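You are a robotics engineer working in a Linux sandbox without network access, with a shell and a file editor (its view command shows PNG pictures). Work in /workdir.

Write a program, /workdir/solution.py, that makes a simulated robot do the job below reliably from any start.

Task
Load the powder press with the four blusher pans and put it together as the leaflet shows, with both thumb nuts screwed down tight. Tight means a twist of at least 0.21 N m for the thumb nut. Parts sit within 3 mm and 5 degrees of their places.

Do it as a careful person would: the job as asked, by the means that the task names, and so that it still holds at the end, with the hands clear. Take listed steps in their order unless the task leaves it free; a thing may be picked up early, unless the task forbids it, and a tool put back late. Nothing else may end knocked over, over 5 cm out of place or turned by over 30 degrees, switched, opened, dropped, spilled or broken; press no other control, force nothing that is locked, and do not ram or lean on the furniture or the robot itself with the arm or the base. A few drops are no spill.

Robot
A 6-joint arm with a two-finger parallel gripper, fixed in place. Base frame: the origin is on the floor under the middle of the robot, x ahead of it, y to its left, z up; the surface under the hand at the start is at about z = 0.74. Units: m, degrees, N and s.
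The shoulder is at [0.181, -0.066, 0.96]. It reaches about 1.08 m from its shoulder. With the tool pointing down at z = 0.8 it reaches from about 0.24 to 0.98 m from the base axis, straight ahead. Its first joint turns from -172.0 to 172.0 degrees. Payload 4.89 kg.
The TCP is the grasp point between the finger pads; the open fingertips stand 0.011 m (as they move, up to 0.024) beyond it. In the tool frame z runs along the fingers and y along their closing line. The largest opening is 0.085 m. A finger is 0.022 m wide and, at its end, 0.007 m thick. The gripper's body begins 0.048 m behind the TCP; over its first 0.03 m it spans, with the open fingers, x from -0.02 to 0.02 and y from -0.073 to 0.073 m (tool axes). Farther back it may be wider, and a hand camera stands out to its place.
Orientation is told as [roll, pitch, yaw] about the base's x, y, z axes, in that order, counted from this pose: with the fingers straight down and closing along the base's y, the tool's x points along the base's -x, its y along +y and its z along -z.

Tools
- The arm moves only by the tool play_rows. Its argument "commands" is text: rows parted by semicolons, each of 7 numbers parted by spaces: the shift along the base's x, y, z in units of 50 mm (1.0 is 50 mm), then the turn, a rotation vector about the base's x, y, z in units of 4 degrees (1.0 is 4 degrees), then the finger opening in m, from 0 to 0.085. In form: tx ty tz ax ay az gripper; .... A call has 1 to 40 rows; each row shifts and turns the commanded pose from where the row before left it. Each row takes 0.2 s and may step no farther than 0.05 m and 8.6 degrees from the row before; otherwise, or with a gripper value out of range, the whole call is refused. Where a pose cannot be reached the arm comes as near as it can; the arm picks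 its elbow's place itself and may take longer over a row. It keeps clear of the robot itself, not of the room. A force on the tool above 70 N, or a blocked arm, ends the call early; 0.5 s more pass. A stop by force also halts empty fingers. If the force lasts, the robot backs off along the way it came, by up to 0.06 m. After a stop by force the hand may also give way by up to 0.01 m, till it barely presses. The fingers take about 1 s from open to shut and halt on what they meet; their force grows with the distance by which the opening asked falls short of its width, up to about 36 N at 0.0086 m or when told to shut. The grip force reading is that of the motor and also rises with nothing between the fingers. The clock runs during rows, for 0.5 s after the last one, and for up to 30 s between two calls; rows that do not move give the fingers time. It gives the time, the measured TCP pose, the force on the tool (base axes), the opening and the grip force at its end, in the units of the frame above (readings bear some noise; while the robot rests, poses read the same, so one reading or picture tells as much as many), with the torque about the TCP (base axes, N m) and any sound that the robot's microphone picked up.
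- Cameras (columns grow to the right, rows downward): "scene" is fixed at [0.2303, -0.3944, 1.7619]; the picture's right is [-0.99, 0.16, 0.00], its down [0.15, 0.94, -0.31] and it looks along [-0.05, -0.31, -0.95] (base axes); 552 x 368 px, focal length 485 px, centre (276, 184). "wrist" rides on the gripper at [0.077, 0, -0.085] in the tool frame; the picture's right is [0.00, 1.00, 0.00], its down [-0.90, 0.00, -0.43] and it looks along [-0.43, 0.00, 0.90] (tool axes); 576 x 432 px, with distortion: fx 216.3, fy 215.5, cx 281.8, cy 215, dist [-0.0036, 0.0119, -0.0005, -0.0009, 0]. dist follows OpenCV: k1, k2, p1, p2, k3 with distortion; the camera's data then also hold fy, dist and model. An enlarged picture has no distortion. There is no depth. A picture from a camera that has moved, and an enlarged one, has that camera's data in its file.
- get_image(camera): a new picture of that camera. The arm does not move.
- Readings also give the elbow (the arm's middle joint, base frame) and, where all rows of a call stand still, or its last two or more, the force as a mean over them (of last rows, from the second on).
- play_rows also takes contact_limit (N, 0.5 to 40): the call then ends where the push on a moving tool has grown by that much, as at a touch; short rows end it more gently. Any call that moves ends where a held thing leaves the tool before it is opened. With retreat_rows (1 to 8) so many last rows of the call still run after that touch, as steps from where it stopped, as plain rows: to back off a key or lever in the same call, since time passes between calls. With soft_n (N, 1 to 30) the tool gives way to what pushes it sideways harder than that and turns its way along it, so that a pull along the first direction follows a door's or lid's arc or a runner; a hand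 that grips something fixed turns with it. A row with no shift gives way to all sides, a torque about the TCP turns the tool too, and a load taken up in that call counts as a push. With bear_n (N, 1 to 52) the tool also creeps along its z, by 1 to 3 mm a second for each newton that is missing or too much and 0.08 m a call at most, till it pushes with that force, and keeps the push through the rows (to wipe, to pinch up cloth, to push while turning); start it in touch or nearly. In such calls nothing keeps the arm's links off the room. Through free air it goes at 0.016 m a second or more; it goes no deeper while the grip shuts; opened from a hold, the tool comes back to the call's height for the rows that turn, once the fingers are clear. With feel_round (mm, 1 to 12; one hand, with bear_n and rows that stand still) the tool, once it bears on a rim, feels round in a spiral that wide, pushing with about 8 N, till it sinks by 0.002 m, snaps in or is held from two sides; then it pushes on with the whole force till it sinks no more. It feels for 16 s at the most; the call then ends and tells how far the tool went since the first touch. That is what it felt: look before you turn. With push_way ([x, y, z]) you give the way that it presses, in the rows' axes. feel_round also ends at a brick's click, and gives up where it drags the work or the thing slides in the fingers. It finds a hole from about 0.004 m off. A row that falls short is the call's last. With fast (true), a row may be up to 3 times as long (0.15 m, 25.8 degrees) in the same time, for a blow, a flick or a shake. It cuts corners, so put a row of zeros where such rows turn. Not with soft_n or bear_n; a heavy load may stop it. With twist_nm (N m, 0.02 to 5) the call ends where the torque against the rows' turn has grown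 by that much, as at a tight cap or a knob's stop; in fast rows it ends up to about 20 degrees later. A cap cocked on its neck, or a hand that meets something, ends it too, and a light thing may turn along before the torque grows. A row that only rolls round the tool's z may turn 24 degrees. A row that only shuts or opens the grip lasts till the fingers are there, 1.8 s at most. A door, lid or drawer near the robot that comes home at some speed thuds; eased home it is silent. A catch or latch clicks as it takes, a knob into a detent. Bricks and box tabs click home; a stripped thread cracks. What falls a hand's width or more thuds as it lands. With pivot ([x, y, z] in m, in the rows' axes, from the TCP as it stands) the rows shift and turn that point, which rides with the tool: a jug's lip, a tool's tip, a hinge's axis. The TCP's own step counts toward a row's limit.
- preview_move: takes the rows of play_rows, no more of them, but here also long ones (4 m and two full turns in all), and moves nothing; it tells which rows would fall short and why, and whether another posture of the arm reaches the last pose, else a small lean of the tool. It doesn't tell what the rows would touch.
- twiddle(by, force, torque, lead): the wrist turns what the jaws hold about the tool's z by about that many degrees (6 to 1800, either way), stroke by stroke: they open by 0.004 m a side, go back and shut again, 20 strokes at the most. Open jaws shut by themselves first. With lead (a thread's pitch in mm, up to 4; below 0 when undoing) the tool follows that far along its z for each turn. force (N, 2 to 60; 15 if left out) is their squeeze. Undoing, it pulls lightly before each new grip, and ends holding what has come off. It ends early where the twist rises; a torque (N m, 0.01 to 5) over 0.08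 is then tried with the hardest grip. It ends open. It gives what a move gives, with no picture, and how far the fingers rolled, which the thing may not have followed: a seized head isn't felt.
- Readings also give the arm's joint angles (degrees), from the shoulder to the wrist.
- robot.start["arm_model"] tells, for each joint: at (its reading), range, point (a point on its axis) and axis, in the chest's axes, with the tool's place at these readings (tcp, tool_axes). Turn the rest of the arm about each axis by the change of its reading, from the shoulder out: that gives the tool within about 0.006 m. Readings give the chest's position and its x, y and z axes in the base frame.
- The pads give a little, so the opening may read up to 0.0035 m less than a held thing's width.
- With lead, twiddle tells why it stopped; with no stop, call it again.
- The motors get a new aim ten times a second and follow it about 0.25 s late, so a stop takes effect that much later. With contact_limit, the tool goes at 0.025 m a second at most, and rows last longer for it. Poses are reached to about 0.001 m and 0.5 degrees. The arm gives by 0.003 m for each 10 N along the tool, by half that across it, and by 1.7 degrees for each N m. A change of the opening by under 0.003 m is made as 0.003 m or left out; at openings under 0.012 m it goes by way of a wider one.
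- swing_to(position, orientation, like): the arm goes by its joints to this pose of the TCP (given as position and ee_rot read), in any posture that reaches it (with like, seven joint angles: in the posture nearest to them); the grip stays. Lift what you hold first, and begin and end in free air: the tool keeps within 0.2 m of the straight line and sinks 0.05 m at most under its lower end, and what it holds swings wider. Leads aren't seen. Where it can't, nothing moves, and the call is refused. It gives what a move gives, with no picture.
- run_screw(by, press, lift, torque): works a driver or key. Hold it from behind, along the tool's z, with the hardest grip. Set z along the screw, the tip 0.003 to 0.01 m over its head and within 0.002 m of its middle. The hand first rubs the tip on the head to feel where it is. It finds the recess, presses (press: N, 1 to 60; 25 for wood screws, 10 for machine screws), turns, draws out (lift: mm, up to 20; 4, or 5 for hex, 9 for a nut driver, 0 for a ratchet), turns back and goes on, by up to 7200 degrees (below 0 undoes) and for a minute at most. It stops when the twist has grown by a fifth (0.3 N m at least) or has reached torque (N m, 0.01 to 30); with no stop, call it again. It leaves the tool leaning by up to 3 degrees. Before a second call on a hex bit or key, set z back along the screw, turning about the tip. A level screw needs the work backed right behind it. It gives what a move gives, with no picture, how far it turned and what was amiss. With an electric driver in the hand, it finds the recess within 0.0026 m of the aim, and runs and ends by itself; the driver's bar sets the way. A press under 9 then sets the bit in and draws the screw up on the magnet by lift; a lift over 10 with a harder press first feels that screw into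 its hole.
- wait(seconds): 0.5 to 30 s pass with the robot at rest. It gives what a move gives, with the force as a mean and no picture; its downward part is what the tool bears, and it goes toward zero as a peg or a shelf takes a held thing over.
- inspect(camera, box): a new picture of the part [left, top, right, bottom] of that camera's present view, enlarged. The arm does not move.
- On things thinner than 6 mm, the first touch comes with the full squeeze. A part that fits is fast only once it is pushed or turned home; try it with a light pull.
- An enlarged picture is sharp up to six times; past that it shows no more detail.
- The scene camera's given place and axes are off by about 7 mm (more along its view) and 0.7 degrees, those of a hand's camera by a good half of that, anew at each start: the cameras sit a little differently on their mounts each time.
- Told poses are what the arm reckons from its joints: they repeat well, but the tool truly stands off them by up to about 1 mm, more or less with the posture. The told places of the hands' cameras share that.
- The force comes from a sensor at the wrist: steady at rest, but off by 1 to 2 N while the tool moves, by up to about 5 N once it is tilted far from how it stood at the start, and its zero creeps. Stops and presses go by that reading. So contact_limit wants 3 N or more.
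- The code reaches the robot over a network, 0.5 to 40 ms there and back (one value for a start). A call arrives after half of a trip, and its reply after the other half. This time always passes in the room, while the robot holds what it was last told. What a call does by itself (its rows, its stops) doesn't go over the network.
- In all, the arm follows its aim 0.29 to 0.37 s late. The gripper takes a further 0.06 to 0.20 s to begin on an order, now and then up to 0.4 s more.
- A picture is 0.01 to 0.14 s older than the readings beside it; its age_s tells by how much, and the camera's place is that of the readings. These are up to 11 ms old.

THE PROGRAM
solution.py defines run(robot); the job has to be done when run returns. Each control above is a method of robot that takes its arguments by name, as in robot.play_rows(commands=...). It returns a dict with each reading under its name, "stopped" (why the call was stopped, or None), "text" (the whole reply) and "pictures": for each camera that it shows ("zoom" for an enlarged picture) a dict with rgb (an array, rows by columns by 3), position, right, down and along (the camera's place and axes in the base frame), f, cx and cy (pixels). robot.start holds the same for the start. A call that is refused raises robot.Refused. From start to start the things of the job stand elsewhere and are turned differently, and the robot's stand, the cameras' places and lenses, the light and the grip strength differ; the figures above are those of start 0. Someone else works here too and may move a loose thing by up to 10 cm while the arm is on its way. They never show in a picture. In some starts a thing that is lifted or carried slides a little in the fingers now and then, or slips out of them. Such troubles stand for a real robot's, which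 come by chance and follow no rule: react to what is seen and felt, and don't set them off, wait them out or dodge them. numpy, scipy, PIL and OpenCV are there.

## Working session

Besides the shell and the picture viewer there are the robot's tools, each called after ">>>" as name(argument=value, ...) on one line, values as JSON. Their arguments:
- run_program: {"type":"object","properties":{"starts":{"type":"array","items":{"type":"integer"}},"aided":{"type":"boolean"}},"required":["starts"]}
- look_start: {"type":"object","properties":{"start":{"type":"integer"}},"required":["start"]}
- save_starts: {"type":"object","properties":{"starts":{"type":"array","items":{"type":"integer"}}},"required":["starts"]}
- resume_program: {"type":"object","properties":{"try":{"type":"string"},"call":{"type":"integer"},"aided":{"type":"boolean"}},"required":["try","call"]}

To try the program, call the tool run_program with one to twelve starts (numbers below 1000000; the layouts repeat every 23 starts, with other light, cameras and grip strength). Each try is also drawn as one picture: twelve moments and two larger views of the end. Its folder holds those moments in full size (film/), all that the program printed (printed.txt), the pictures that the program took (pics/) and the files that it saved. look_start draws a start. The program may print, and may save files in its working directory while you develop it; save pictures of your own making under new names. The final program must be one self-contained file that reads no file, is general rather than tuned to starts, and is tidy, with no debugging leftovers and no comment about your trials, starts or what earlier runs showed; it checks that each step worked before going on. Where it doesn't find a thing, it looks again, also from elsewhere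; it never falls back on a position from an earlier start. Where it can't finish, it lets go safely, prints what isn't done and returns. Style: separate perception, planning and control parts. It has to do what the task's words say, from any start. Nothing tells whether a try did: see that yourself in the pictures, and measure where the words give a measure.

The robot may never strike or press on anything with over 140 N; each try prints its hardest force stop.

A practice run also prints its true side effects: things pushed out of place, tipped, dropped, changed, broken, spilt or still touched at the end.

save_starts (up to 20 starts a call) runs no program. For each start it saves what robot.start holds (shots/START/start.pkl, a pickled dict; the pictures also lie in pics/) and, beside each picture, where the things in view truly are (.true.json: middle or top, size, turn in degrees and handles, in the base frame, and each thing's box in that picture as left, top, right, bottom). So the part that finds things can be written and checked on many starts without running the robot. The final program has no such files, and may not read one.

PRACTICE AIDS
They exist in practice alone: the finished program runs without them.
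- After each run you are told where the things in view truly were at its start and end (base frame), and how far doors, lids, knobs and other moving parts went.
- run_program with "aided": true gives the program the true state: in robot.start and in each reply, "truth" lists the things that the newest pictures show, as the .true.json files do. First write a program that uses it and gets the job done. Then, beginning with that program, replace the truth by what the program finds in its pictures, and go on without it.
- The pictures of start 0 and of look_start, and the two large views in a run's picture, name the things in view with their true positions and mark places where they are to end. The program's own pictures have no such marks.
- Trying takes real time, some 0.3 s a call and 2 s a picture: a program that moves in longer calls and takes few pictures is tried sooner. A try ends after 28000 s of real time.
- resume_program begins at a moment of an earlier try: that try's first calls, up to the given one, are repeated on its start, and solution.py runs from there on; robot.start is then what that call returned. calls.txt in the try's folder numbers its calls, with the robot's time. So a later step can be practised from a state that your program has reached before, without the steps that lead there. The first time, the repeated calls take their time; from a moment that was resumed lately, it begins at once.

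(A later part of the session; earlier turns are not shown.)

```bash
cd /workdir; cat src/c_plan.py
```

```text
# ======================================================================== planning

def clearance(points, solids, enough=25.0):
    """The least distance between points and solids, counted up to `enough`."""
    least = enough
    for solid in solids:
        near = points[points[:, 2] < solid.pose.p[2] + abs(solid.pose.R[2]) @ solid.half + least]
        near = near[(abs(near - solid.pose.p) < abs(solid.pose.R) @ solid.half + least).all(1)]
        if len(near):
            least = min(least, solid.distance(near).min())
    return least


def hand_points(opening, load=()):
    """Points on the hand and on what it holds, in the tool frame."""
    return np.vstack([solid.surface(np.clip(solid.half.min() * 0.6, 4, 25)) for solid in hand_solids(opening)]
                     + [solid.surface(7) for solid in load])


def stance(p, yaw, tilt=0.0, roll=0.0):
    """A tool pose; a tilt above zero leans the tool about its closing line so that the camera rises."""
    return Pose(p, Rotation.from_euler('ZYX', (yaw, tilt, roll), degrees=True).as_matrix() @ TOOL_DOWN)


def stance_angles(tool):
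    return Rotation.from_matrix(tool.R @ TOOL_DOWN).as_euler('ZYX', degrees=True)


class Posture:
    """How the arm stands for a tool pose, from the arm's link lengths; `ease` is how far it is from its limits."""
    SHOULDER = np.array([60.0, 0.0, 960.0])
    UPPER_ARM, FOREARM, SIDE_STEP, WRIST_LINK, TOOL_LENGTH = 425.0, 392.2, 133.3, 99.7, 242.0
    # For each swing of the first joint, the least lean at which the upper arm stays clear of the robot's mast.
    MAST = np.array([(-150, 90), (-149, 52), (-128, 52), (-122, 48), (-116, 43), (-110, 33), (-107, 17),
                     (-105.5, -19), (30, -19), (118, 2), (119, 90)]).T

    def __init__(self, tool):
        wrist = tool.p - self.TOOL_LENGTH * tool.z - self.SHOULDER
        swing = np.arctan2(wrist[1], wrist[0]) - np.arcsin(min(self.SIDE_STEP / np.hypot(*wrist[:2]), 1))
        side = np.array([-np.sin(swing), np.cos(swing), 0])
        link = unit(np.cross(tool.z, side))
        span = wrist - self.SIDE_STEP * side - self.WRIST_LINK * link
        length = np.linalg.norm(span)
        bend = np.arccos(min((self.UPPER_ARM ** 2 + length ** 2 - self.FOREARM ** 2)
                             / (2 * self.UPPER_ARM * length), 1))
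        self.swing, self.twist = np.degrees(swing), np.degrees(np.arctan2(link @ tool.y, -link @ tool.x))
        self.slack = self.UPPER_ARM + self.FOREARM - 6 - length
        self.headroom = np.degrees(np.arccos(span[2] / length) - bend) - np.interp(self.swing, *self.MAST)
        self.ease = min(self.slack / 2, self.headroom, 171 - abs(self.twist), 60 * (0.8 - link[2]))
        self.strained = abs(self.twist) > 162 or link[2] > 0.62
        self.axle = self.SHOULDER + span + np.outer(np.linspace(-10, 140, 6), side)


def within_reach(*tools):
    return all(Posture(tool).ease > 0 for tool in tools)


def forearm_is_clear(tools, obstacles):
    """Whether the joint at the end of the forearm, which sinks as the tool points outward, has room."""
    return clearance(np.vstack([Posture(tool).axle for tool in tools]), obstacles, 70.0) > 58


def between(start, goal, step, turn):
    """Poses from start (left out) to goal, turning the way that the last joint's range allows."""
    first, last = Posture(start), Posture(goal)
    angles = stance_angles(start)
    change = stance_angles(goal) - angles
    allowed = wrap(last.swing - first.swing) - (last.twist - first.twist)
    change[0] = allowed + wrap(change[0] - allowed)
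    count = int(max(np.linalg.norm(goal.p - start.p) / step, np.linalg.norm(change) / turn)) + 1
    return [stance(start.p + (goal.p - start.p) * k / count, *(angles + change * k / count))
            for k in range(1, count + 1)]


def along(path, step, turn):
    return [pose for start, goal in zip(path, path[1:]) for pose in between(start, goal, step, turn)]


def climb(pose, height, caution):
    """Stops from a pose up to a height that give way to the mast and to the end of reach.

    `caution` is the ease that the arm is to keep on the way up and at the top.
    """
    axis = Pose(Posture.SHOULDER)
    stops, last = [pose], None
    for _ in range(60):
        higher = pose.at_height(np.clip(height, pose.p[2], pose.p[2] + 12))
        posture, arrived = Posture(higher), pose.p[2] > height - 0.1
        if posture.headroom < caution[int(arrived)] and abs(posture.swing) > 60:
            move, pose = 'swing', axis.turned(-2 * UP * np.sign(posture.swing)) @ axis.inverse() @ pose
        elif posture.slack < 2 * caution[int(arrived)]:
            move, pose = 'draw in', pose.shifted(8 * unit((axis.p - pose.p) * (1, 1, 0)))
        elif not arrived:
            move, pose = 'rise', higher
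        else:
            break
        stops, last = stops[:len(stops) - (move == last)] + [pose], move
    return stops


TRAVEL_HEIGHT = 44.0    # over the table; clears any small part, also one that somebody has moved
CAUTIONS = ((0, 0), (0, 14), (7, 14), (18, 18))


def routes(scene, start, goal, body):
    """Clear ways from start to goal as lists of stops: low and straight ones first, then detours."""
    obstacles = scene.obstacles()
    least_ease = min(0, Posture(start).ease) - 0.5

    def room(poses):
        return clearance(np.vstack([pose.apply(body) for pose in poses]), obstacles, 12.0)

    def passable(path, wanted):
        poses = path[:1] + along(path, 14, 7)
        return (all(Posture(pose).ease > least_ease for pose in poses) and room(poses) > wanted
                and forearm_is_clear(poses, obstacles))

    tight = min(room([start]), room([goal])) - 1.5
    if apart(start.p, goal.p) < 30 and passable([start, goal], tight):
        yield [goal]
    lifts = [scene.table + TRAVEL_HEIGHT - (body @ end.R[2]).min() for end in (start, goal)]
    for hub, caution in itertools.product((None, (0, 30), (100, -20), (-100, -20)), CAUTIONS):
        for rise in range(0, 201, 40):
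            up, down = (climb(end, lift + rise, caution) for end, lift in zip((start, goal), lifts))
            turn = [Pose(scene.spot(*hub), end.R).at_height(max(lifts) + rise + 20)
                    for end in (up[-1], down[-1])] if hub else []
            if passable([up[-1], *turn, down[-1]], 9) and passable(up, tight) and passable(down, tight):
                yield up[1:] + turn + down[::-1]
                break


def viewpoints(target, R, distance, slant=0.0):
    """Tool poses with the axes R from which the hand camera sees the target, first at the sideways slant asked."""
    for ahead, aside in ((0, slant), (13, slant), (25, slant), (-10, slant), (10, 25), (10, -25), (22, 35), (22, -35)):
        ray = R @ unit(np.array([-np.tan(np.radians(ahead)), np.tan(np.radians(aside)), 1.0]))
        yield Pose(target - distance * ray - R @ CAMERA_MOUNT.p, R)


@dataclass
class Grip:
    """A way to take a part; `rest` is how it is to be set down first, if it can't go straight in."""
    tool: Pose
    width: float
    cost: float
    rest: np.ndarray = None
    opening: float = 0.0

    @property
    def hover(self):
        return self.tool.shifted(-50 * self.tool.z)


TILTS = (0, 4, 8, 12, 18, 24, 30, 40, 45, 50, 60, -4, -8, -12, -18, -24, -30, -35)
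TIP_GAP = 1.8


def grip_options(part, floor):
    """Every way to take a part that rests over a floor of the given height."""
    kind, pose = part.kind, part.pose
    if part.lying:
        across = unit(np.cross(UP, pose.z))
        frame, half = Pose(pose.p, np.array([pose.z, across, np.cross(pose.z, across)]).T), kind.width / 2
        depth, yaws = half + 5, range(0, 360, 90)
    else:
        frame, half = pose if pose.z[2] > 0 else pose @ FLIP, kind.height / 2
        depth, yaws = kind.depth if part.upright else half + 5, range(0, 360, 15 if kind.round else 180)
    gap = TIP_GAP if kind.height > 6 else 0.2

    def take(yaw, tilt, forward, cost, rest=None, width=kind.width):
        corner = FINGER_HALF * abs(np.sin(np.radians(tilt)))
        tip = stance((forward, 0, max(half - depth, floor - pose.p[2] + gap + corner)), 0, tilt)
        tool = frame @ flat((0, 0, 0), yaw) @ tip.shifted(-tip.z * finger_reach(width))
        return Grip(tool, width, cost, rest)

    for yaw, tilt in itertools.product(yaws, TILTS):
        lean, side = abs(tilt), np.sign(tilt)
        forward = -4 * np.sin(np.radians(tilt))
        as_it_is = rotation(UP * -yaw) @ frame.R.T @ pose.R
        if not kind.round:
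            if lean <= 30:
                yield from (take(yaw, tilt, shift, lean / 4 + abs(shift) / 15) for shift in (0, -20, 20, -40, 40))
        elif part.upright:
            if lean <= (0 if kind is NUT else 12):
                yield take(yaw, tilt, 0, lean / 4)
            yield take(yaw, tilt, forward, 8 + lean / 4, as_it_is)
        else:
            lengthwise = part.lying and yaw % 180 != 0
            ends_up = side * np.cos(np.radians(yaw)) > 0 or kind.either_way or not part.lying
            if (tilt < -20 or tilt > 45) and ends_up and not lengthwise:
                length = (kind.height if part.lying else kind.width) / 2
                inset = max(TIP_GAP + FINGER_HALF * np.cos(np.radians(tilt)) - length, -1.0)
                yield take(yaw, tilt, side * inset, abs(tilt - (64 if tilt > 0 else -30)) / 4,
                           rotation((0, -90 * side, 0)) @ as_it_is)
            if part.lying:
                yield take(yaw, tilt, forward, 20 + lean / 4, as_it_is, kind.height if lengthwise else kind.width)


def grips(scene, part, handy):
    """The ways to take a part that leave the hand room, best first; `handy` is the yaw preferred."""
    obstacles = scene.obstacles(without=[part])
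    options = []
    for grip in grip_options(part, scene.ground(part.kind, part.pose.p)):
        if within_reach(grip.tool, grip.hover, grip.tool.shifted(UP * 25)):
            grip.cost += abs(wrap(stance_angles(grip.tool)[0] - handy)) / 120
            posture = Posture(grip.tool)
            grip.cost += max(0, 14 - posture.slack) / 10 + 10 * posture.strained
            options.append(grip)
    options.sort(key=lambda grip: grip.cost)
    for play, wanted in ((14, 4.0), (8, 1.5)):
        for grip in options:
            opening = min(grip.width + play, 85)
            body = grip.tool.apply(hand_points(opening))
            if clearance(body + UP * wanted, obstacles) > wanted and forearm_is_clear([grip.tool], obstacles):
                yield replace(grip, opening=opening)


def levelled(part, limit=4.0):
    """The part's pose without its tilt, if that is under the limit, as fits leave it on something that rests flat."""
    axis = part.pose.z
    level = unit(axis * (1, 1, 0)) if part.lying else UP * np.sign(axis[2])
    tilt = angle_between(axis, level)
    return part.pose.turned(unit(np.cross(axis, level)) * tilt) if tilt < limit else part.pose


def axis_change(a, b):
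    """The angle between two parts' axes, whichever way these point."""
    return min(angle_between(a.z, b.z), angle_between(a.z, -b.z))


def follow_part(tool, before, part):
    """A tool pose planned for a part at `before`, carried along to where the part is now."""
    old, new = (before.z, part.pose.z) if part.kind.round else (before.x, part.pose.x)
    turn = wrap(2 * (heading(new) - heading(old))) / 2 if part.lying or not part.kind.round else 0.0
    return flat(part.pose.p, turn) @ tool.shifted(-before.p)


def releases(scene, held, places, opening):
    """Tool poses that put the held part at one of the places and leave the hand room there."""
    body, obstacles = hand_points(opening), scene.obstacles()
    for place in places:
        tool = place @ held.pose.inverse()
        points = tool.apply(body)
        low = points[:, 2] < points[:, 2].min() + 10
        if (within_reach(tool, tool.shifted(UP * 40)) and not Posture(tool).strained
                and clearance(points[~low], obstacles) > 3 and clearance(points[low] + UP * 9, obstacles) > 1):
            yield tool


def seatings(press, held, centre):
    """The poses in which the held part may go to its seat, those with the camera over the press first."""
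    seat = press.pose @ Pose(centre)
    flip = FLIP if held.pose.z[2] > 0 else Pose()
    askew = heading(flip.R @ held.pose.R[1]) - 90
    askew = askew if held.kind.round else 180 * round(askew / 180)
    inward = 0 if centre[0] >= 0 else 180
    turns = (0, 180, 30, -30, 150, -150) if held.kind.round else (0, 180)
    return [seat @ flat((0, 0, 0), inward + turn - askew) @ flip for turn in turns]


def serves(scene, grip, part, centre):
    """Whether a part that is taken with this grip can go straight to its seat."""
    held = Part(part.kind, grip.tool.inverse() @ part.pose)
    return any(releases(scene, held, seatings(scene.press, held, centre), grip.width + 8))


def free_places(scene, kind, rest, near, yaws):
    """Level places with room for a part that is turned as `rest` says, the nearest first."""
    shape = np.vstack([solid.surface(6) for solid in kind.solids]) @ rest.T
    things = scene.holders() + scene.solids()
    spots = grid(np.arange(-150, 251, 20), np.arange(-30, 241, 15))
    for x, y in spots[np.argsort(np.linalg.norm(spots - near, axis=1))]:
        spot = scene.spot(x, y)
        centre = (*spot[:2], scene.ground(kind, spot) - shape[:, 2].min())
        for yaw in yaws:
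            place = flat(centre, heading(scene.board.x) + yaw)
            points = place.apply(shape)
            margins = scene.margin(points)
            if (margins.min() > 4 or margins.max() < -14) and clearance(points, things) > 18:
                yield place @ Pose(R=rest)
```

```bash
cd /workdir; cat src/d_arm.py
```

```text
# ======================================================================== control

class Trouble(Exception):
    """A step went wrong."""


class OutOfReach(Trouble):
    """The arm could not follow a move."""


class NotFound(Trouble):
    """A part is nowhere to be seen."""


class Arm:
    """Moves the arm and takes pictures. `aim` tracks the pose that the rows have commanded so far."""

    def __init__(self, robot):
        self.robot, self.mount = robot, CAMERA_MOUNT
        self.held = None    # the part in the fingers, with its pose in the tool frame
        self.read(robot.start)
        self.aim, self.opening = self.pose, min(self.width, 85.0)

    def read(self, reply):
        turned = Rotation.from_euler('xyz', reply['ee_rot'], degrees=True).as_matrix()
        self.pose = Pose(1000 * np.array(reply['position']), turned @ TOOL_DOWN)
        self.width = 1000 * reply['width']
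        self.stopped = reply.get('stopped')
        return reply

    def rows(self, poses):
        return [' '.join('%.5f' % v for v in (*(b.p - a.p) / 50, *rotation_vector(b.R @ a.R.T) / 4,
                                              self.opening / 1000))
                for a, b in zip([self.aim, *poses], poses)]

    def reaches(self, path):
        """Whether the arm can follow the path without meeting its limits or itself."""
        fine = along([self.aim, *path], 45, 10)
        rows = self.rows(fine if len(fine) <= 40 else along([self.aim, *path], 120, 25))
        try:
            return 'every row is in reach' in self.robot.preview_move(commands=';'.join(rows))['text']
        except self.robot.Refused:
            return False

    def play(self, poses, **guards):
        """Run through the poses; returns whether the arm got to the last."""
        for first in range(0, len(poses), 40):
            part = poses[first:first + 40]
            reply = self.read(self.robot.play_rows(commands=';'.join(self.rows(part)), **guards))
            if self.stopped or 'out of reach' in reply['text']:
                self.aim = self.pose
                if 'left the tool' in reply['text']:
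                    self.lose_grip()
                return False
            self.aim = part[-1]
        return True

    def lose_grip(self):
        self.held = None
        raise Trouble('the part slipped out of the fingers')

    def move(self, goal, step=45.0, rest=0):
        """A straight move through free air."""
        if not self.play(between(self.aim, goal, step, 8.0) + [goal] * rest):
            raise Trouble('the arm was stopped: %s' % self.stopped) if self.stopped else OutOfReach('out of reach')
        error = self.pose.p - goal.p
        self.aim = goal.shifted(0.3 * error).turned(0.3 * rotation_vector(self.pose.R @ goal.R.T))

    def creep(self, goal, force, step=4.0):
        """A slow move that ends at a touch; returns whether it touched."""
        return not self.play(between(self.aim, goal, step, 1.0), contact_limit=force)

    def fingers(self, opening):
        self.opening = float(np.clip(opening, 0, 85))
        self.play([self.aim] * 2)

    def let_go(self, opening, back):
        """Open the fingers and draw them out along their length."""
        self.held = None
        self.fingers(opening)
        with contextlib.suppress(OutOfReach):
            self.move(self.aim.shifted(-back * self.aim.z), step=15, rest=1)

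    def twist(self, degrees, torque):
        """Screw what lies between the fingers; returns whether the torque was reached."""
        reply = self.read(self.robot.twiddle(by=degrees, force=15, torque=torque,
                                             lead=THREAD_PITCH * np.sign(degrees)))
        self.aim, self.opening, self.held = self.pose, self.width, None
        return 'rose to the torque' in reply['text']

    def picture(self, window):
        """An enlarged picture of a window of the hand camera's view."""
        picture = self.robot.inspect(camera='wrist', box=[int(edge) for edge in window])['pictures']['zoom']
        tool = Pose(self.pose.p, camera_axes(picture) @ CAMERA_MOUNT.R.T)
        view = View(picture, tool @ self.mount, [solid.placed(tool) for solid in hand_solids(self.width)[:8]])
        view.tool = tool
        return view

    def load(self):
        """The solids of the held part, in the tool frame."""
        return self.held.solids() if self.held else []

    def picture_of(self, points, margin):
        """A picture that is just wide enough for the points and a margin round them."""
        q = (self.pose @ self.mount).local(points)
        depth = np.maximum(q[:, 2:], 30.0)
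        uv, spare = WRIST_CENTRE + WRIST_FOCAL * q[:, :2] / depth, WRIST_FOCAL * margin / depth
        low, high = np.clip((uv - spare).min(0), 0, WRIST_SIZE), np.clip((uv + spare).max(0), 0, WRIST_SIZE)
        half = np.maximum((high - low) / 2, 60)
        middle = np.clip((low + high) / 2, half, WRIST_SIZE - half)
        return self.picture((*(middle - half), *(middle + half)))

    def overview(self, window=None):
        """A picture from the fixed camera."""
        if window is None:
            picture = self.robot.get_image(camera='scene')['pictures']['scene']
        else:
            picture = self.robot.inspect(camera='scene', box=[int(edge) for edge in window])['pictures']['zoom']
        return View(picture, Pose(1000 * np.array(picture['position']), camera_axes(picture)))


class Pilot:
    """Takes the hand across the bench by ways that are clear of everything known."""

    def __init__(self, arm, scene):
        self.arm, self.scene = arm, scene

    def route(self, goal, then=()):
        """A clear way to the goal that the arm can follow, and go on from to further poses; or None."""
        body = hand_points(self.arm.opening, self.arm.load())
        if within_reach(goal) and clearance(goal.apply(body), self.scene.obstacles()) > 3:
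            for path in itertools.islice(routes(self.scene, self.arm.aim, goal, body), 6):
                if self.arm.reaches([*path, *then]):
                    return path
        return None

    def travel(self, goal, then=()):
        """Go to the goal if there is a way; returns whether the hand got there."""
        for _ in range(2):
            path = self.route(goal, then)
            if not path:
                break
            try:
                for stop in path:
                    self.arm.move(stop, rest=int(stop is path[-1]))
                return True
            except OutOfReach:
                continue
        return False

    def go(self, goals):
        """Go to the first of the goals that can be reached; returns whether there was one."""
        return any(self.travel(goal) for goal in itertools.islice(filter(within_reach, goals), 30))

    def rise(self, height):
        """Straight up, or as far as the arm reaches."""
        for share in (1.0, 0.6, 0.3):
            goal = self.arm.aim.shifted(UP * height * share)
            if Posture(goal).slack > -4 and self.arm.reaches([goal]):
                self.arm.move(goal, step=15)
                return
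```

```bash
cd /workdir; sed -n 1,320p src/e_job.py
```

```text
BOARD_TOP_GUESS = 749.0
SURVEYS = (((-130, 20), (130, 20)), ((-250, 130), (200, 130)), ((-330, -40), (330, -10), (0, 220)))
CALIBRATION_TURNS = ((-90, 0, 0, 250), (-90, -15, 0, 190), (-50, 0, 18, 180), (0, 0, 0, 170), (0, 0, -18, 180),
                     (0, 22, 0, 200), (60, 0, 0, 180), (-130, 0, -18, 180), (-180, 0, 0, 170), (-180, 15, 15, 200))


class Lookout:
    """Takes the cameras to where they are needed and keeps the scene up to date."""

    def __init__(self, arm, scene, pilot):
        self.arm, self.scene, self.pilot = arm, scene, pilot
        self.doubts = []    # parts that a survey showed and a close look didn't

    # ------------------------------------------------------------ the whole bench

    def get_bearings(self):
        """Find the board and the long parts, calibrate the hand camera, then find the small parts."""
        scene = self.scene
        self.find_bench()
        wide, close = self.survey_pictures(SURVEYS[0])
        heights = [Part(BOARD, scene.board.shifted(UP * dz)) for dz in range(-24, 25, 8)]
        scene.board = locate(heights, wide, 40, freedom(5, 8, 0, 1), tries=4).pose
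        scene.leaflet = find_leaflet(scene, wide)
        self.note_long_parts(wide, close)
        plate = self.calibrate_camera()
        for view in wide + close:
            view.camera = view.tool @ self.arm.mount
        foot = plate.pose.p[2] - plate.kind.height / 2
        step = min((foot - level for level in scene.levels(plate.kind, plate.pose.p)), key=abs)
        board = Part(BOARD, scene.board.shifted(UP * step))
        scene.board = locate([board], wide + close, 10, freedom(5, 0, 0, 1)).pose
        scene.leaflet = find_leaflet(scene, wide)
        scene.press = None
        self.note_long_parts(wide, close)
        self.note_small_parts(wide, close)

    def find_bench(self):
        """Find the board from the fixed camera, moving the arm out of its way if need be."""
        start = self.arm.aim
        for swing in (0, 30, -30):
            aside = flat((0, 0, 0), swing) @ start
            if swing and self.arm.reaches([aside]):
                self.arm.move(aside)
            board = find_board(self.arm.overview(), BOARD_TOP_GUESS)
            if board.score > SURE:
                self.scene.board = board.pose
                self.scene.leaflet = block(560, 316, 5).placed(board.pose @ LEAFLET_PLACE)
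                return
        raise NotFound('the board was not found')

    def survey_pictures(self, places):
        """Whole and enlarged pictures of the bench from high over the given places."""
        wide, close = [], []
        for x, y in places:
            if self.pilot.go(stance(self.scene.spot(x * share, y, height), heading(self.scene.board.x) - 90)
                             for share in (1, 0.7, 0.4, 0) for height in (330, 260)):
                self.open_wide()
                wide.append(self.arm.picture((0, 0, *WRIST_SIZE)))
                close += [self.arm.picture((u, v, u + 208, v + 156)) for u in (0, 184, 368) for v in (0, 130)]
        if not wide:
            raise Trouble('no place to look from was in reach')
        return wide, close

    def open_wide(self):
        """Get empty fingers out of the camera's way."""
        if self.arm.opening < 84 and not self.arm.held:
            self.arm.fingers(85)

    def calibrate_camera(self):
        """Look at a plate from all round to learn how the hand camera sits; returns that plate."""
        for attempt, kind in enumerate((GUIDE, NEST, GUIDE, BAR)):
            if attempt:
                self.note_long_parts(*self.survey_pictures(SURVEYS[0]))
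            for plate in self.scene.loose(kind):
                views = []
                for yaw, tilt, roll, distance in CALIBRATION_TURNS:
                    axes = stance((0, 0, 0), heading(self.scene.board.x) + yaw, tilt, roll).R
                    if self.pilot.go(viewpoints(plate.pose.p, axes, distance)):
                        views.append(self.arm.picture_of(plate.outline(), 14))
                found = calibrate(views, plate)
                if found:
                    self.arm.mount, plate.pose = found
                    return plate
        raise NotFound('no plate was seen well enough to calibrate the hand camera')

    def note_long_parts(self, wide, close):
        scene = self.scene
        plates = list(filter(None, (find_long_part(scene, kind, wide, close) for kind in RACKS if scene.needed(kind))))
        press = find_long_part(scene, scene.press.kind if scene.press else BASE, wide, close)
        if not scene.press:
            scene.press = press
        elif press and all(apart(press.pose.p, plate.pose.p) > 25 for plate in plates):
            known, shift = scene.press.pose, apart(press.pose.p, scene.press.pose.p)
            if shift < 200 and (shift > 5 or abs(press.pose.y @ known.x) > 0.07):
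                scene.press.pose = press.pose.turned(UP * 180 * (press.pose.x @ known.x < 0))
        scene.parts = [scene.press, *plates] if scene.press else plates

    def note_small_parts(self, wide, close):
        self.keep_surest(find_small_parts(self.scene, list(filter(self.scene.needed, SMALL_KINDS)), wide, close))

    def keep_surest(self, found):
        """Add as many of the parts to the scene as are still needed."""
        for part in found:
            if any(part.kind is other.kind and apart(part.pose.p, other.pose.p) < 15 for other in self.doubts):
                part.score /= 2
        for kind in SMALL_KINDS:
            self.scene.parts += [part for part in distinct(found) if part.kind is kind][:self.scene.needed(kind)]

    def search(self, kind):
        """Look the bench over again, from one place after another, until all parts of this kind show clearly."""
        def complete():
            clear = sum(part.score > (CLEAR if kind.round else SURE) for part in scene.loose(kind))
            return clear >= max(scene.needed(kind), 1)

        scene, wide, close, aboard = self.scene, [], [], []
        for places in SURVEYS:
            more = self.survey_pictures(places)
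            wide, close = wide + more[0], close + more[1]
            self.note_long_parts(wide, close)
            self.note_small_parts(wide, close)
            if kind.round and not complete():
                scene.parts = [part for part in scene.parts if part.kind is not kind]
                if places is SURVEYS[0]:
                    hosts = [part for part in scene.parts if not part.kind.round]
                    aboard = [part for host in hosts for part in self.search_on(host, kind)]
                self.keep_surest(find_small_parts(scene, [kind], wide, close) + aboard)
            if complete():
                return
        if not scene.loose(kind):
            raise NotFound('no %s was found' % kind.name)

    def search_on(self, host, kind):
        """The small parts of a kind that lie on the press or on a plate, or close beside it."""
        scene, views = self.scene, []
        for side in (-1, 1):
            turns = [stance((0, 0, 0), heading(host.pose.x) + swing).R for swing in (90 * side, 0, 180)]
            if self.pilot.go(goal for R in turns for goal in viewpoints(host.pose.p, R, 220, 20 * side)):
                views += [self.arm.picture_of(host.pose.apply(grid((0, end), (-45, 45), (0, 50))), 12)
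                          for end in (-125, 125)]
        rows = [y for y in (0, -26, 26, -50, 50) if abs(y) < host.kind.width / 2 + 20]
        found = find_near(scene, [kind], host.pose.apply(grid(np.arange(-112, 113, 28), rows, [0])), views)
        if host is scene.press and kind in (PAN, PUNCH):
            found += filter(None, (find_at_seat(scene, *step, views) for step in scene.to_do if step[0] is kind))
        return found

    # ------------------------------------------------------------ single parts

    def look_at(self, part, axes):
        """A close picture of a part, with the tool turned about as `axes` say; none if out of reach."""
        yaw = stance_angles(Pose(R=axes))[0]
        turns = [axes] + [stance((0, 0, 0), yaw + swing, tilt).R for tilt in (0, 25, 50) for swing in (0, 90, -90, 180)]
        distance = 165 if part.kind.round else 200
        if not self.pilot.go(goal for R in turns for goal in viewpoints(part.pose.p, R, distance)):
            return []
        self.open_wide()
        return [self.arm.picture_of(part.outline(), 24)]

    def refind(self, part, views, reach):
        """Update a loose part from close pictures; returns whether they show it."""
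        screens = self.scene.solids(without=[part])
        found = refine(part, views, RESTING, screens)
        if part.kind.round:
            fresh = identify(self.scene, [part.kind], part.pose.p, views, reach, screens)
        else:
            turns = [Part(part.kind, part.pose.turned(UP * yaw)) for yaw in (0, -3, 3)]
            fresh = locate(turns, views, reach, freedom(3, 2, 1.5, 2), screens)
        if fresh and fresh.score > found.score - 0.05:
            found = fresh
        if not looks_right(found, views, screens):
            return False
        part.pose, part.score = levelled(found, 4 if part.kind.round else 1.2), found.score
        return True

    def confirm(self, part, axes):
        """Find a part from close by, from further sides too if it shows poorly; returns the pictures."""
        views, shown = [], False
        for swing in (0, 90, -90):
            views += self.look_at(part, rotation(UP * swing) @ axes)
            shown = bool(views) and self.refind(part, views, 20)
            if shown and part.score > 0.55:
                break
        if views and (not shown or part.kind.round and part.score < CLEAR):
            self.doubts.append(part)
            raise Trouble('the %s is not where it was seen' % part.kind.name)
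        return views

    def check_hand(self):
        """See how the held part sits in the fingers."""
        arm = self.arm
        if arm.width < arm.opening + 1:
            arm.lose_grip()
        arm.held = find_in_hand(arm.held, arm.picture_of(arm.pose.apply(arm.held.outline()), 12)) or arm.held

    # ------------------------------------------------------------ the press

    def press_picture(self, middle=0.0, half=108.0):
        """A picture of a stretch of the press, with the held part counted as a screen."""
        press = self.scene.press
        stretch = np.clip((middle - half, middle + half), -108, 108)
        top = max(press.kind.marks[len(BASE.marks):, 2], default=8) + 15 if half < 100 else STUD_TIP + 12
        view = self.arm.picture_of(press.pose.apply(grid(stretch, (-36, 36), (0, top))), 10)
        view.screens += [solid.placed(view.tool) for solid in self.arm.load()]
        return view

    def press_in(self, views, turning=True, screens=()):
        """The pose of the press in the pictures; a picture of a short stretch can't tell its turn."""
        press = self.scene.press
        guesses = [Part(press.kind, press.pose.turned(UP * yaw)) for yaw in ((0, -2, 2) if turning else (0,))]
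        found = locate(guesses, views, 8, freedom(2, 0.7, 0, turning), [*self.scene.solids(without=[press]), *screens])
        if found.score < SURE:
            raise Trouble('the press is not where it was seen')
        return found.pose

    def refind_press(self):
        """Look from high up whether the press has been moved."""
        place = self.scene.board.local(self.scene.press.pose.p)[:2]
        self.note_long_parts(*self.survey_pictures([*SURVEYS[0], place]))

    def along_press(self):
        """The nearer of the two tool yaws that lie along the press."""
        yaw = heading(self.scene.press.pose.x)
        return yaw + 180 * (abs(wrap(stance_angles(self.arm.aim)[0] - yaw)) > 90)

    def inspect_seat(self, kind, centre):
        """Update the place of the press; returns the part that sits in a seat or hangs over it, or None."""
        scene, views = self.scene, []
        turns = [stance((0, 0, 0), self.along_press() + swing).R for swing in (0, 180, 90, -90)]
        if self.pilot.go(goal for R in turns for goal in viewpoints(scene.seat(centre).p, R, 190, 30)):
            self.open_wide()
            views.append(self.press_picture(centre[0], kind.length + 5))
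        if self.pilot.go(goal for R in turns for goal in viewpoints(scene.press.pose.p + 35 * R[:, 0], R, 235, -24)):
            views.append(self.press_picture())
            if kind.round:
                views.append(self.press_picture(centre[0], kind.length + 5))
        scene.press.pose = self.press_in(views, screens=Part(kind, scene.seat(centre)).solids())
        found = find_at_seat(scene, kind, centre, views)
        if found and is_seated(found, scene.seat(centre)):
            whole = Part(scene.press.kind.plus(kind, centre), scene.press.pose)
            scene.press.pose = refine(whole, views, freedom(2, 0.7, 0, 1)).pose
        return found


class Handler:
    """Takes parts, carries them and puts them down."""

    def __init__(self, arm, scene, pilot, lookout):
        self.arm, self.scene, self.pilot, self.lookout = arm, scene, pilot, lookout
        self.spare_places = itertools.cycle(SPARE_PLACES)

    def choose_grip(self, part, centre):
        """The best grip that the arm can reach and that lets the part go to its seat, if it has one; or None."""
        scene = self.scene
        handy = heading(scene.press.pose.x) + 180 * (centre[0] < 0) if centre else heading(scene.board.x)
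        usable = (grip for grip in grips(scene, part, handy)
                  if not centre or grip.rest is not None or serves(scene, grip, part, centre))
        for grip in itertools.islice(usable, 40):
            if self.pilot.route(grip.hover, [grip.tool, grip.tool.shifted(UP * 25)]):
                return grip
        return None

    def line_up(self, part, centre):
        """Look at a part closely and bring the hand over it; returns the grip, set to where the part is."""
        grip = self.choose_grip(part, centre)
        axes = (grip.tool if grip else stance((0, 0, 0), heading(self.scene.board.x))).R
        views = self.lookout.confirm(part, axes)
        for _ in range(4):
            grip, planned = self.choose_grip(part, centre), part.pose
            if not grip:
                break
            if self.pilot.travel(grip.hover):
                latest = self.arm.picture_of(part.outline(), 14)
                shown = self.lookout.refind(part, views + [latest], 8)
                if not shown or refine(part, [latest], RESTING).score < SURE / 2:
                    raise Trouble('the %s is no longer where it was seen' % part.kind.name)
                if apart(part.pose.p, planned.p) < 4 and axis_change(part.pose, planned) < 5:
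                    return replace(grip, tool=follow_part(grip.tool, planned, part))
        raise Trouble('the arm finds no way to take the %s' % part.kind.name)

    def take(self, part, centre=None):
        """Grip a part and lift it; returns the grip."""
        arm, grip = self.arm, self.line_up(part, centre)
        arm.fingers(grip.opening)
        self.reach_in(grip.tool, part.kind)
        self.close_on(part, grip.width)
        self.scene.parts.remove(part)
        self.pilot.rise(25)
        self.lookout.check_hand()
        return grip

    def close_on(self, part, width):
        """Shut the fingers on the part between them and check that they meet it at its width."""
        arm, opening = self.arm, self.arm.opening
        arm.fingers(width - part.kind.squeeze)
        if abs(arm.width - width + 1) > 3:
            arm.let_go(opening, 50)
            raise Trouble('the fingers missed the %s' % part.kind.name)
        hold = arm.pose.inverse() @ part.pose
        arm.held = Part(part.kind, hold.shifted((0, -hold.p[1], 0)))

    def reach_in(self, tool, kind):
        """Bring the open fingers round a part, feeling for anything in the way; thin parts want the exact depth."""
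        arm = self.arm
        arm.move(tool.shifted(-(kind.depth + 16) * tool.z), step=20)
        for tries_left in (4, 3, 2, 1, 0):
            touched = arm.creep(tool, 5)
            miss = arm.pose.p - tool.p
            if touched and np.linalg.norm(miss) > 2.5:
                arm.let_go(arm.opening, 50)
                raise Trouble('something is in the way of the fingers at the %s' % kind.name)
            if touched or kind.height > 6 or -0.7 < miss[2] < 0.3 or not tries_left:
                return
            arm.aim = arm.aim.shifted(0.3 * miss)
            arm.move(tool.shifted(-2.5 * tool.z))

    def carry(self, places, above):
        """Bring the held part `above` the first of the places that the arm can serve; returns that place."""
        served = ((place, tool) for place in places
                  for tool in releases(self.scene, self.arm.held, [place], self.arm.width + 8))
```

```bash
cd /workdir; sed -n 320,620p src/e_job.py
```

```text
                  for tool in releases(self.scene, self.arm.held, [place], self.arm.width + 8))
        for place, tool in itertools.islice(served, 40):
            if self.pilot.travel(tool.shifted(UP * above), [tool, tool.shifted(-30 * tool.z)]):
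                self.lookout.check_hand()
                return place
        raise Trouble('the arm finds no way to put the %s down' % self.arm.held.kind.name)

    def set_down(self, rest, near=SPARE_PLACES[0], yaws=range(0, 360, 30)):
        """Put the held part on a free place of the bench; returns it as a part of the scene."""
        arm, kind, occupied = self.arm, self.arm.held.kind, []
        now = heading((arm.pose @ arm.held.pose).R @ rest.T[:, 0]) - heading(self.scene.board.x)
        yaws = sorted(yaws, key=lambda yaw: abs(wrap(yaw - now)))
        while len(occupied) < 3:
            place = self.carry((place for place in free_places(self.scene, kind, rest, near, yaws)
                                if all(apart(place.p, other.p) > 60 for other in occupied)), 35)
            tool = place @ arm.held.pose.inverse()
            arm.move(tool.shifted(UP * 35))
            if not arm.creep(tool.shifted(UP * 6), 5):
                arm.creep(tool.shifted(-UP * 4), 5, step=2)
                part = Part(kind, (arm.pose @ arm.held.pose).at_height(place.p[2]), score=1.0)
                arm.let_go(arm.width + 16, 50)
                self.scene.parts.append(part)
                return part
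            self.pilot.rise(30)
            occupied.append(place)
        raise Trouble('no free place was found for the %s' % kind.name)

    def free_hand(self):
        """Put down whatever is held, the way it is turned now, and draw back."""
        self.pilot.rise(30)
        if self.arm.held:
            self.lookout.check_hand()
            part = Part(self.arm.held.kind, self.arm.pose @ self.arm.held.pose)
            self.set_down(levelled(part, 90).R, next(self.spare_places))

    def let_down_here(self):
        """The last resort: lower what is held until it rests on something, and let go of it there."""
        arm = self.arm
        if arm.held:
            arm.creep(arm.aim.at_height(self.scene.table), 5)
            arm.let_go(arm.width + 12, 50)


# ======================================================================== the job

SNUG, TIGHT = 0.3, 0.42     # N m; both lie over the 0.21 that is asked for
NUT_ON_THREAD = 7.3         # how far over its seat a nut meets the thread
NUDGES = ((0, 0), (0, 0), (0, 0), (0.7, 0), (-0.7, 0), (0, 0.7), (0, -0.7), (0, 0))


class Job:
    """The leaflet's steps, each one checked and, after a trouble, taken up again."""

    def __init__(self, robot):
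        self.arm, self.scene = Arm(robot), Scene()
        self.pilot = Pilot(self.arm, self.scene)
        self.lookout = Lookout(self.arm, self.scene, self.pilot)
        self.handler = Handler(self.arm, self.scene, self.pilot, self.lookout)

    def do(self):
        self.persist(lambda again: self.lookout.get_bearings())
        self.persist(self.steady_base)
        while self.scene.to_do:
            self.persist(self.fit_next)
        self.persist(self.check_nuts)

    def persist(self, step):
        """Do a step; after a trouble free the hand and do it again, telling it so."""
        for attempt in range(8):
            try:
                if attempt:
                    self.handler.free_hand()
                return step(attempt > 0)
            except Trouble as trouble:
                if isinstance(trouble, NotFound) and attempt > 1 or attempt == 7:
                    raise

    def leave(self):
        """End with empty fingers, high over the bench."""
        for free_hand in (self.handler.free_hand, self.handler.let_down_here):
            with contextlib.suppress(Trouble):
                free_hand()
        if self.scene.board:
            yaws = stance_angles(self.arm.aim)[0], heading(self.scene.board.x)
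            with contextlib.suppress(Trouble):
                self.pilot.go(stance(self.scene.spot(0, y, 250), yaw) for y in (60, 0, 120) for yaw in yaws)

    # ------------------------------------------------------------ the base

    def steady_base(self, again):
        """Move the base to a free level place if a stud stands beyond the board's edge."""
        scene = self.scene
        if again or not scene.press:
            scene.press = None
            self.lookout.search(BASE)
        for _ in range(3):
            self.lookout.confirm(scene.press, stance((0, 0, 0), heading(scene.press.pose.x) + 90).R)
            margins = scene.margin(scene.press.pose.apply(grid(STUDS, (-15, 15), [0])))
            if angle_between(scene.press.pose.z, UP) < 2 and (margins.min() > 0 or margins.max() < -20):
                scene.press.pose = levelled(scene.press)
                self.lookout.inspect_seat(*STEPS[0])
                return
            self.handler.take(scene.press)
            scene.press = self.handler.set_down(EYE, WORK_PLACE, (0, 180, 15, -15, 165, 195))
        raise Trouble('the press base could not be set level')

    # ------------------------------------------------------------ one step of the leaflet

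    def fit_next(self, again):
        kind, centre = self.scene.to_do[0]
        if again:
            self.lookout.refind_press()
            if any([self.finish(*step) for step in list(self.scene.to_do) if step[0] is kind]):
                self.scene.parts = [self.scene.press]
                if self.scene.to_do:
                    self.lookout.search(self.scene.to_do[0][0])
                return
        if again or not self.scene.loose(kind):
            self.lookout.search(kind)
        self.fetch(kind, centre)
        if kind.round:
            self.insert(centre)
        else:
            self.bring_plate(centre)
            self.lower_plate(centre)
        if kind is NUT:
            self.screw_down(centre)
        self.arm.let_go(max(self.arm.opening, self.arm.width + 9), 45 if kind.round else 70)
        if not self.finish(kind, centre, tightened=True):
            raise Trouble('the %s is not in its seat' % kind.name)

    def fetch(self, kind, centre):
        """Get a part of this kind into the fingers, held so that it can go to its seat."""
        press = self.scene.press.pose
        part = min(self.scene.loose(kind), key=lambda part: (part.score < CLEAR, apart(part.pose.p, press.p)))
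        for _ in range(5):
            grip = self.handler.take(part, centre)
            if grip.rest is None:
                return
            part = self.handler.set_down(grip.rest)
        raise Trouble('the %s could not be stood up' % kind.name)

    def insert(self, centre):
        """Lower the held round part until it is in its seat, or so far that it can only slide into it."""
        arm, scene, kind = self.arm, self.scene, self.arm.held.kind
        entry = entry_height(kind, centre)
        for attempt, nudge in enumerate(NUDGES):
            place = self.handler.carry(seatings(scene.press, arm.held, centre), entry + 14)
            seen = self.lookout.press_in([self.lookout.press_picture(centre[0], kind.length + 10)], turning=False)
            tool = place.shifted(seen.p - scene.press.pose.p + (*nudge, 0)) @ arm.held.pose.inverse()
            floor = seen.p[2] + centre[2] + (1.75 if kind is PAN else -kind.height / 2)
            early = max(NUT_ON_THREAD * (kind is NUT), floor - tool.apply(hand_points(arm.width))[:, 2].min())
            arm.move(tool.shifted(UP * (entry + 5)))
            arm.creep(tool.shifted(UP * (early - 2.5)), 4 if kind in (PAN, NUT) else 7)
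            miss = arm.pose.p - tool.p
            if miss[2] < early + 1.5 and (kind is not PAN or np.hypot(*miss[:2]) < 0.6 or attempt > 2):
                return
            arm.move(arm.aim.at_height(tool.p[2] + entry + 14), step=10, rest=1)
            self.lookout.check_hand()
        raise Trouble('the %s would not go in' % kind.name)

    def plate_seatings(self, centre):
        """The two ways for the held plate to lie in its seat, the nearer first."""
        now = self.arm.pose @ self.arm.held.pose
        return sorted(seatings(self.scene.press, self.arm.held, centre), key=lambda place: -place.x @ now.x)

    def bring_plate(self, centre):
        """Hold the plate over the studs. As it hides the press there, check from beside it that this hasn't moved."""
        arm, press = self.arm, self.scene.press
        above = entry_height(arm.held.kind, centre) + 14
        beside = sorted((press.pose.y * side + UP * (above + 10) for side in (-65, 65)),
                        key=lambda shift: apart(press.pose.p + shift, arm.pose.p))
        if self.pilot.go(place.shifted(shift) @ arm.held.pose.inverse()
                         for place in self.plate_seatings(centre) for shift in beside):
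            seen = self.lookout.press_in([self.lookout.press_picture()])
            if apart(seen.p, press.pose.p) > 2 or angle_between(seen.x, press.pose.x) > 1.2:
                press.pose = seen
        self.handler.carry(self.plate_seatings(centre), above)

    def lower_plate(self, centre):
        """Lower the held plate past the tips and the shoulders of the studs.

        An end that catches on such a ledge turns the plate in the fingers too easily to be felt,
        so the camera checks it just below each, before it can wedge.
        """
        arm, kind, place = self.arm, self.arm.held.kind, self.plate_seatings(centre)[0]
        tips, shoulders = entry_height(kind, centre), STUD_STEP + kind.height / 2 - centre[2]

        def higher_end():
            return (arm.pose @ arm.held.pose).apply(grid(STUDS, [0], [0]))[:, 2].max() - place.p[2]

        for ledge in (tips, shoulders) if higher_end() > tips - 5 else (shoulders,):
            for nudge in NUDGES:
                for height in (ledge + 3, max(ledge - 5, 0)):
                    arm.creep(place.shifted((*nudge, height)) @ arm.held.pose.inverse(), 8)
                    self.lookout.check_hand()
                if higher_end() < height + 2.5:
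                    break
            else:
                raise Trouble('the %s would not go over the studs' % kind.name)
        arm.creep(place.shifted(-UP * 1.5) @ arm.held.pose.inverse(), 4)

    def finish(self, kind, centre, tightened=False):
        """Look at a seat and help home a part that hangs over it; returns whether the step is done."""
        for attempt in range(4):
            part = self.lookout.inspect_seat(kind, centre)
            if not part or kind in (PAN, PUNCH) and not is_in_line(part, self.scene.seat(centre)):
                return False
            if is_seated(part, self.scene.seat(centre)) and (tightened or kind is not NUT):
                self.scene.tick_off(kind, centre)
                return True
            self.straddle(part, centre, 90 * (kind in (PAN, PUNCH, SLEEVE, WASHER) and attempt % 2))
            if kind is NUT:
                self.screw_down(centre)
                tightened = True
            elif kind.round:
                self.centre_and_lower(part, centre)
            else:
                self.handler.close_on(part, kind.width)
                self.lookout.check_hand()
                self.lower_plate(centre)
            self.arm.let_go(max(self.arm.opening, kind.width + 9), 50)
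        return False

    def straddle(self, part, centre, swing=0):
        """Bring the open fingers down over a seat, round the part that sits or hangs there."""
        kind, opening = part.kind, part.kind.width + 12
        tips = max(part.pose.p[2] + kind.height / 2 - kind.depth, self.scene.ground(kind, part.pose.p) + 0.3)
        spot = self.scene.seat(centre).at_height(tips + finger_reach(kind.width)).p
        self.arm.fingers(opening)
        for turn in (swing, swing + 180, 0, 180):
            tool = stance(spot, self.lookout.along_press() + turn)
            if (clearance(tool.apply(hand_points(opening)) + UP * 3, self.scene.obstacles()) > 1
                    and self.pilot.travel(tool.shifted(UP * 35), [tool])):
                self.arm.creep(tool, 6)
                return
        raise Trouble('the arm finds no way to the %s on the press' % kind.name)

    def centre_and_lower(self, part, centre):
        """Pinch the round part between the fingers over the middle of its seat and lower it."""
        self.arm.fingers(part.kind.width - 2)
        self.arm.creep(self.arm.aim.shifted(UP * (self.scene.seat(centre).p[2] - part.pose.p[2])), 6)

    # ------------------------------------------------------------ the nuts

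    def screw_down(self, centre):
        """Run the nut between the fingers down its stud, following it with the hand, and tighten it."""
        arm, yaw = self.arm, stance_angles(self.arm.pose)[0]
        for _ in range(12):
            snug = arm.twist(480, SNUG)
            seat = self.scene.seat(centre)
            arm.move(stance((*seat.p[:2], arm.pose.p[2]), yaw), rest=1)
            nut = find_at_seat(self.scene, NUT, centre, [self.lookout.press_picture(centre[0], 30)])
            if not nut:
                raise Trouble('the thumb nut is not on its stud')
            gap = max(nut.pose.p[2] - seat.p[2], 0)
            arm.move(stance(seat.p + UP * (gap + NUT.height / 2 - NUT.depth + finger_reach(NUT.width)), yaw))
            if snug and gap < 2:
                if self.tighten():
                    return
            elif snug:
                arm.twist(-360, TIGHT)
        raise Trouble('the thumb nut would not tighten')

    def tighten(self):
        """Give the nut a last twist; weak fingers slide round it before the higher torque is reached."""
        return self.arm.twist(120, TIGHT) or self.arm.twist(120, SNUG)

    def check_nuts(self, again):
        """Try both nuts once more, now that the other one bears on the bar too."""
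        for kind, centre in STEPS[-2:]:
            self.lookout.inspect_seat(kind, centre)
            self.straddle(Part(kind, self.scene.seat(centre)), centre)
            if not self.tighten():
                self.screw_down(centre)
            self.arm.let_go(self.arm.opening, 50)


def run(robot):
    job = Job(robot)
    try:
        job.do()
        print('The press is put together and both thumb nuts are tight.')
    except (Trouble, robot.Refused) as trouble:
        left = [kind.name for kind, _ in job.scene.to_do] or ['the last check of the thumb nuts']
        print('Stopped: %s. Not done: %s.' % (trouble, ', '.join(left)))
    with contextlib.suppress(robot.Refused):
        job.leave()
```

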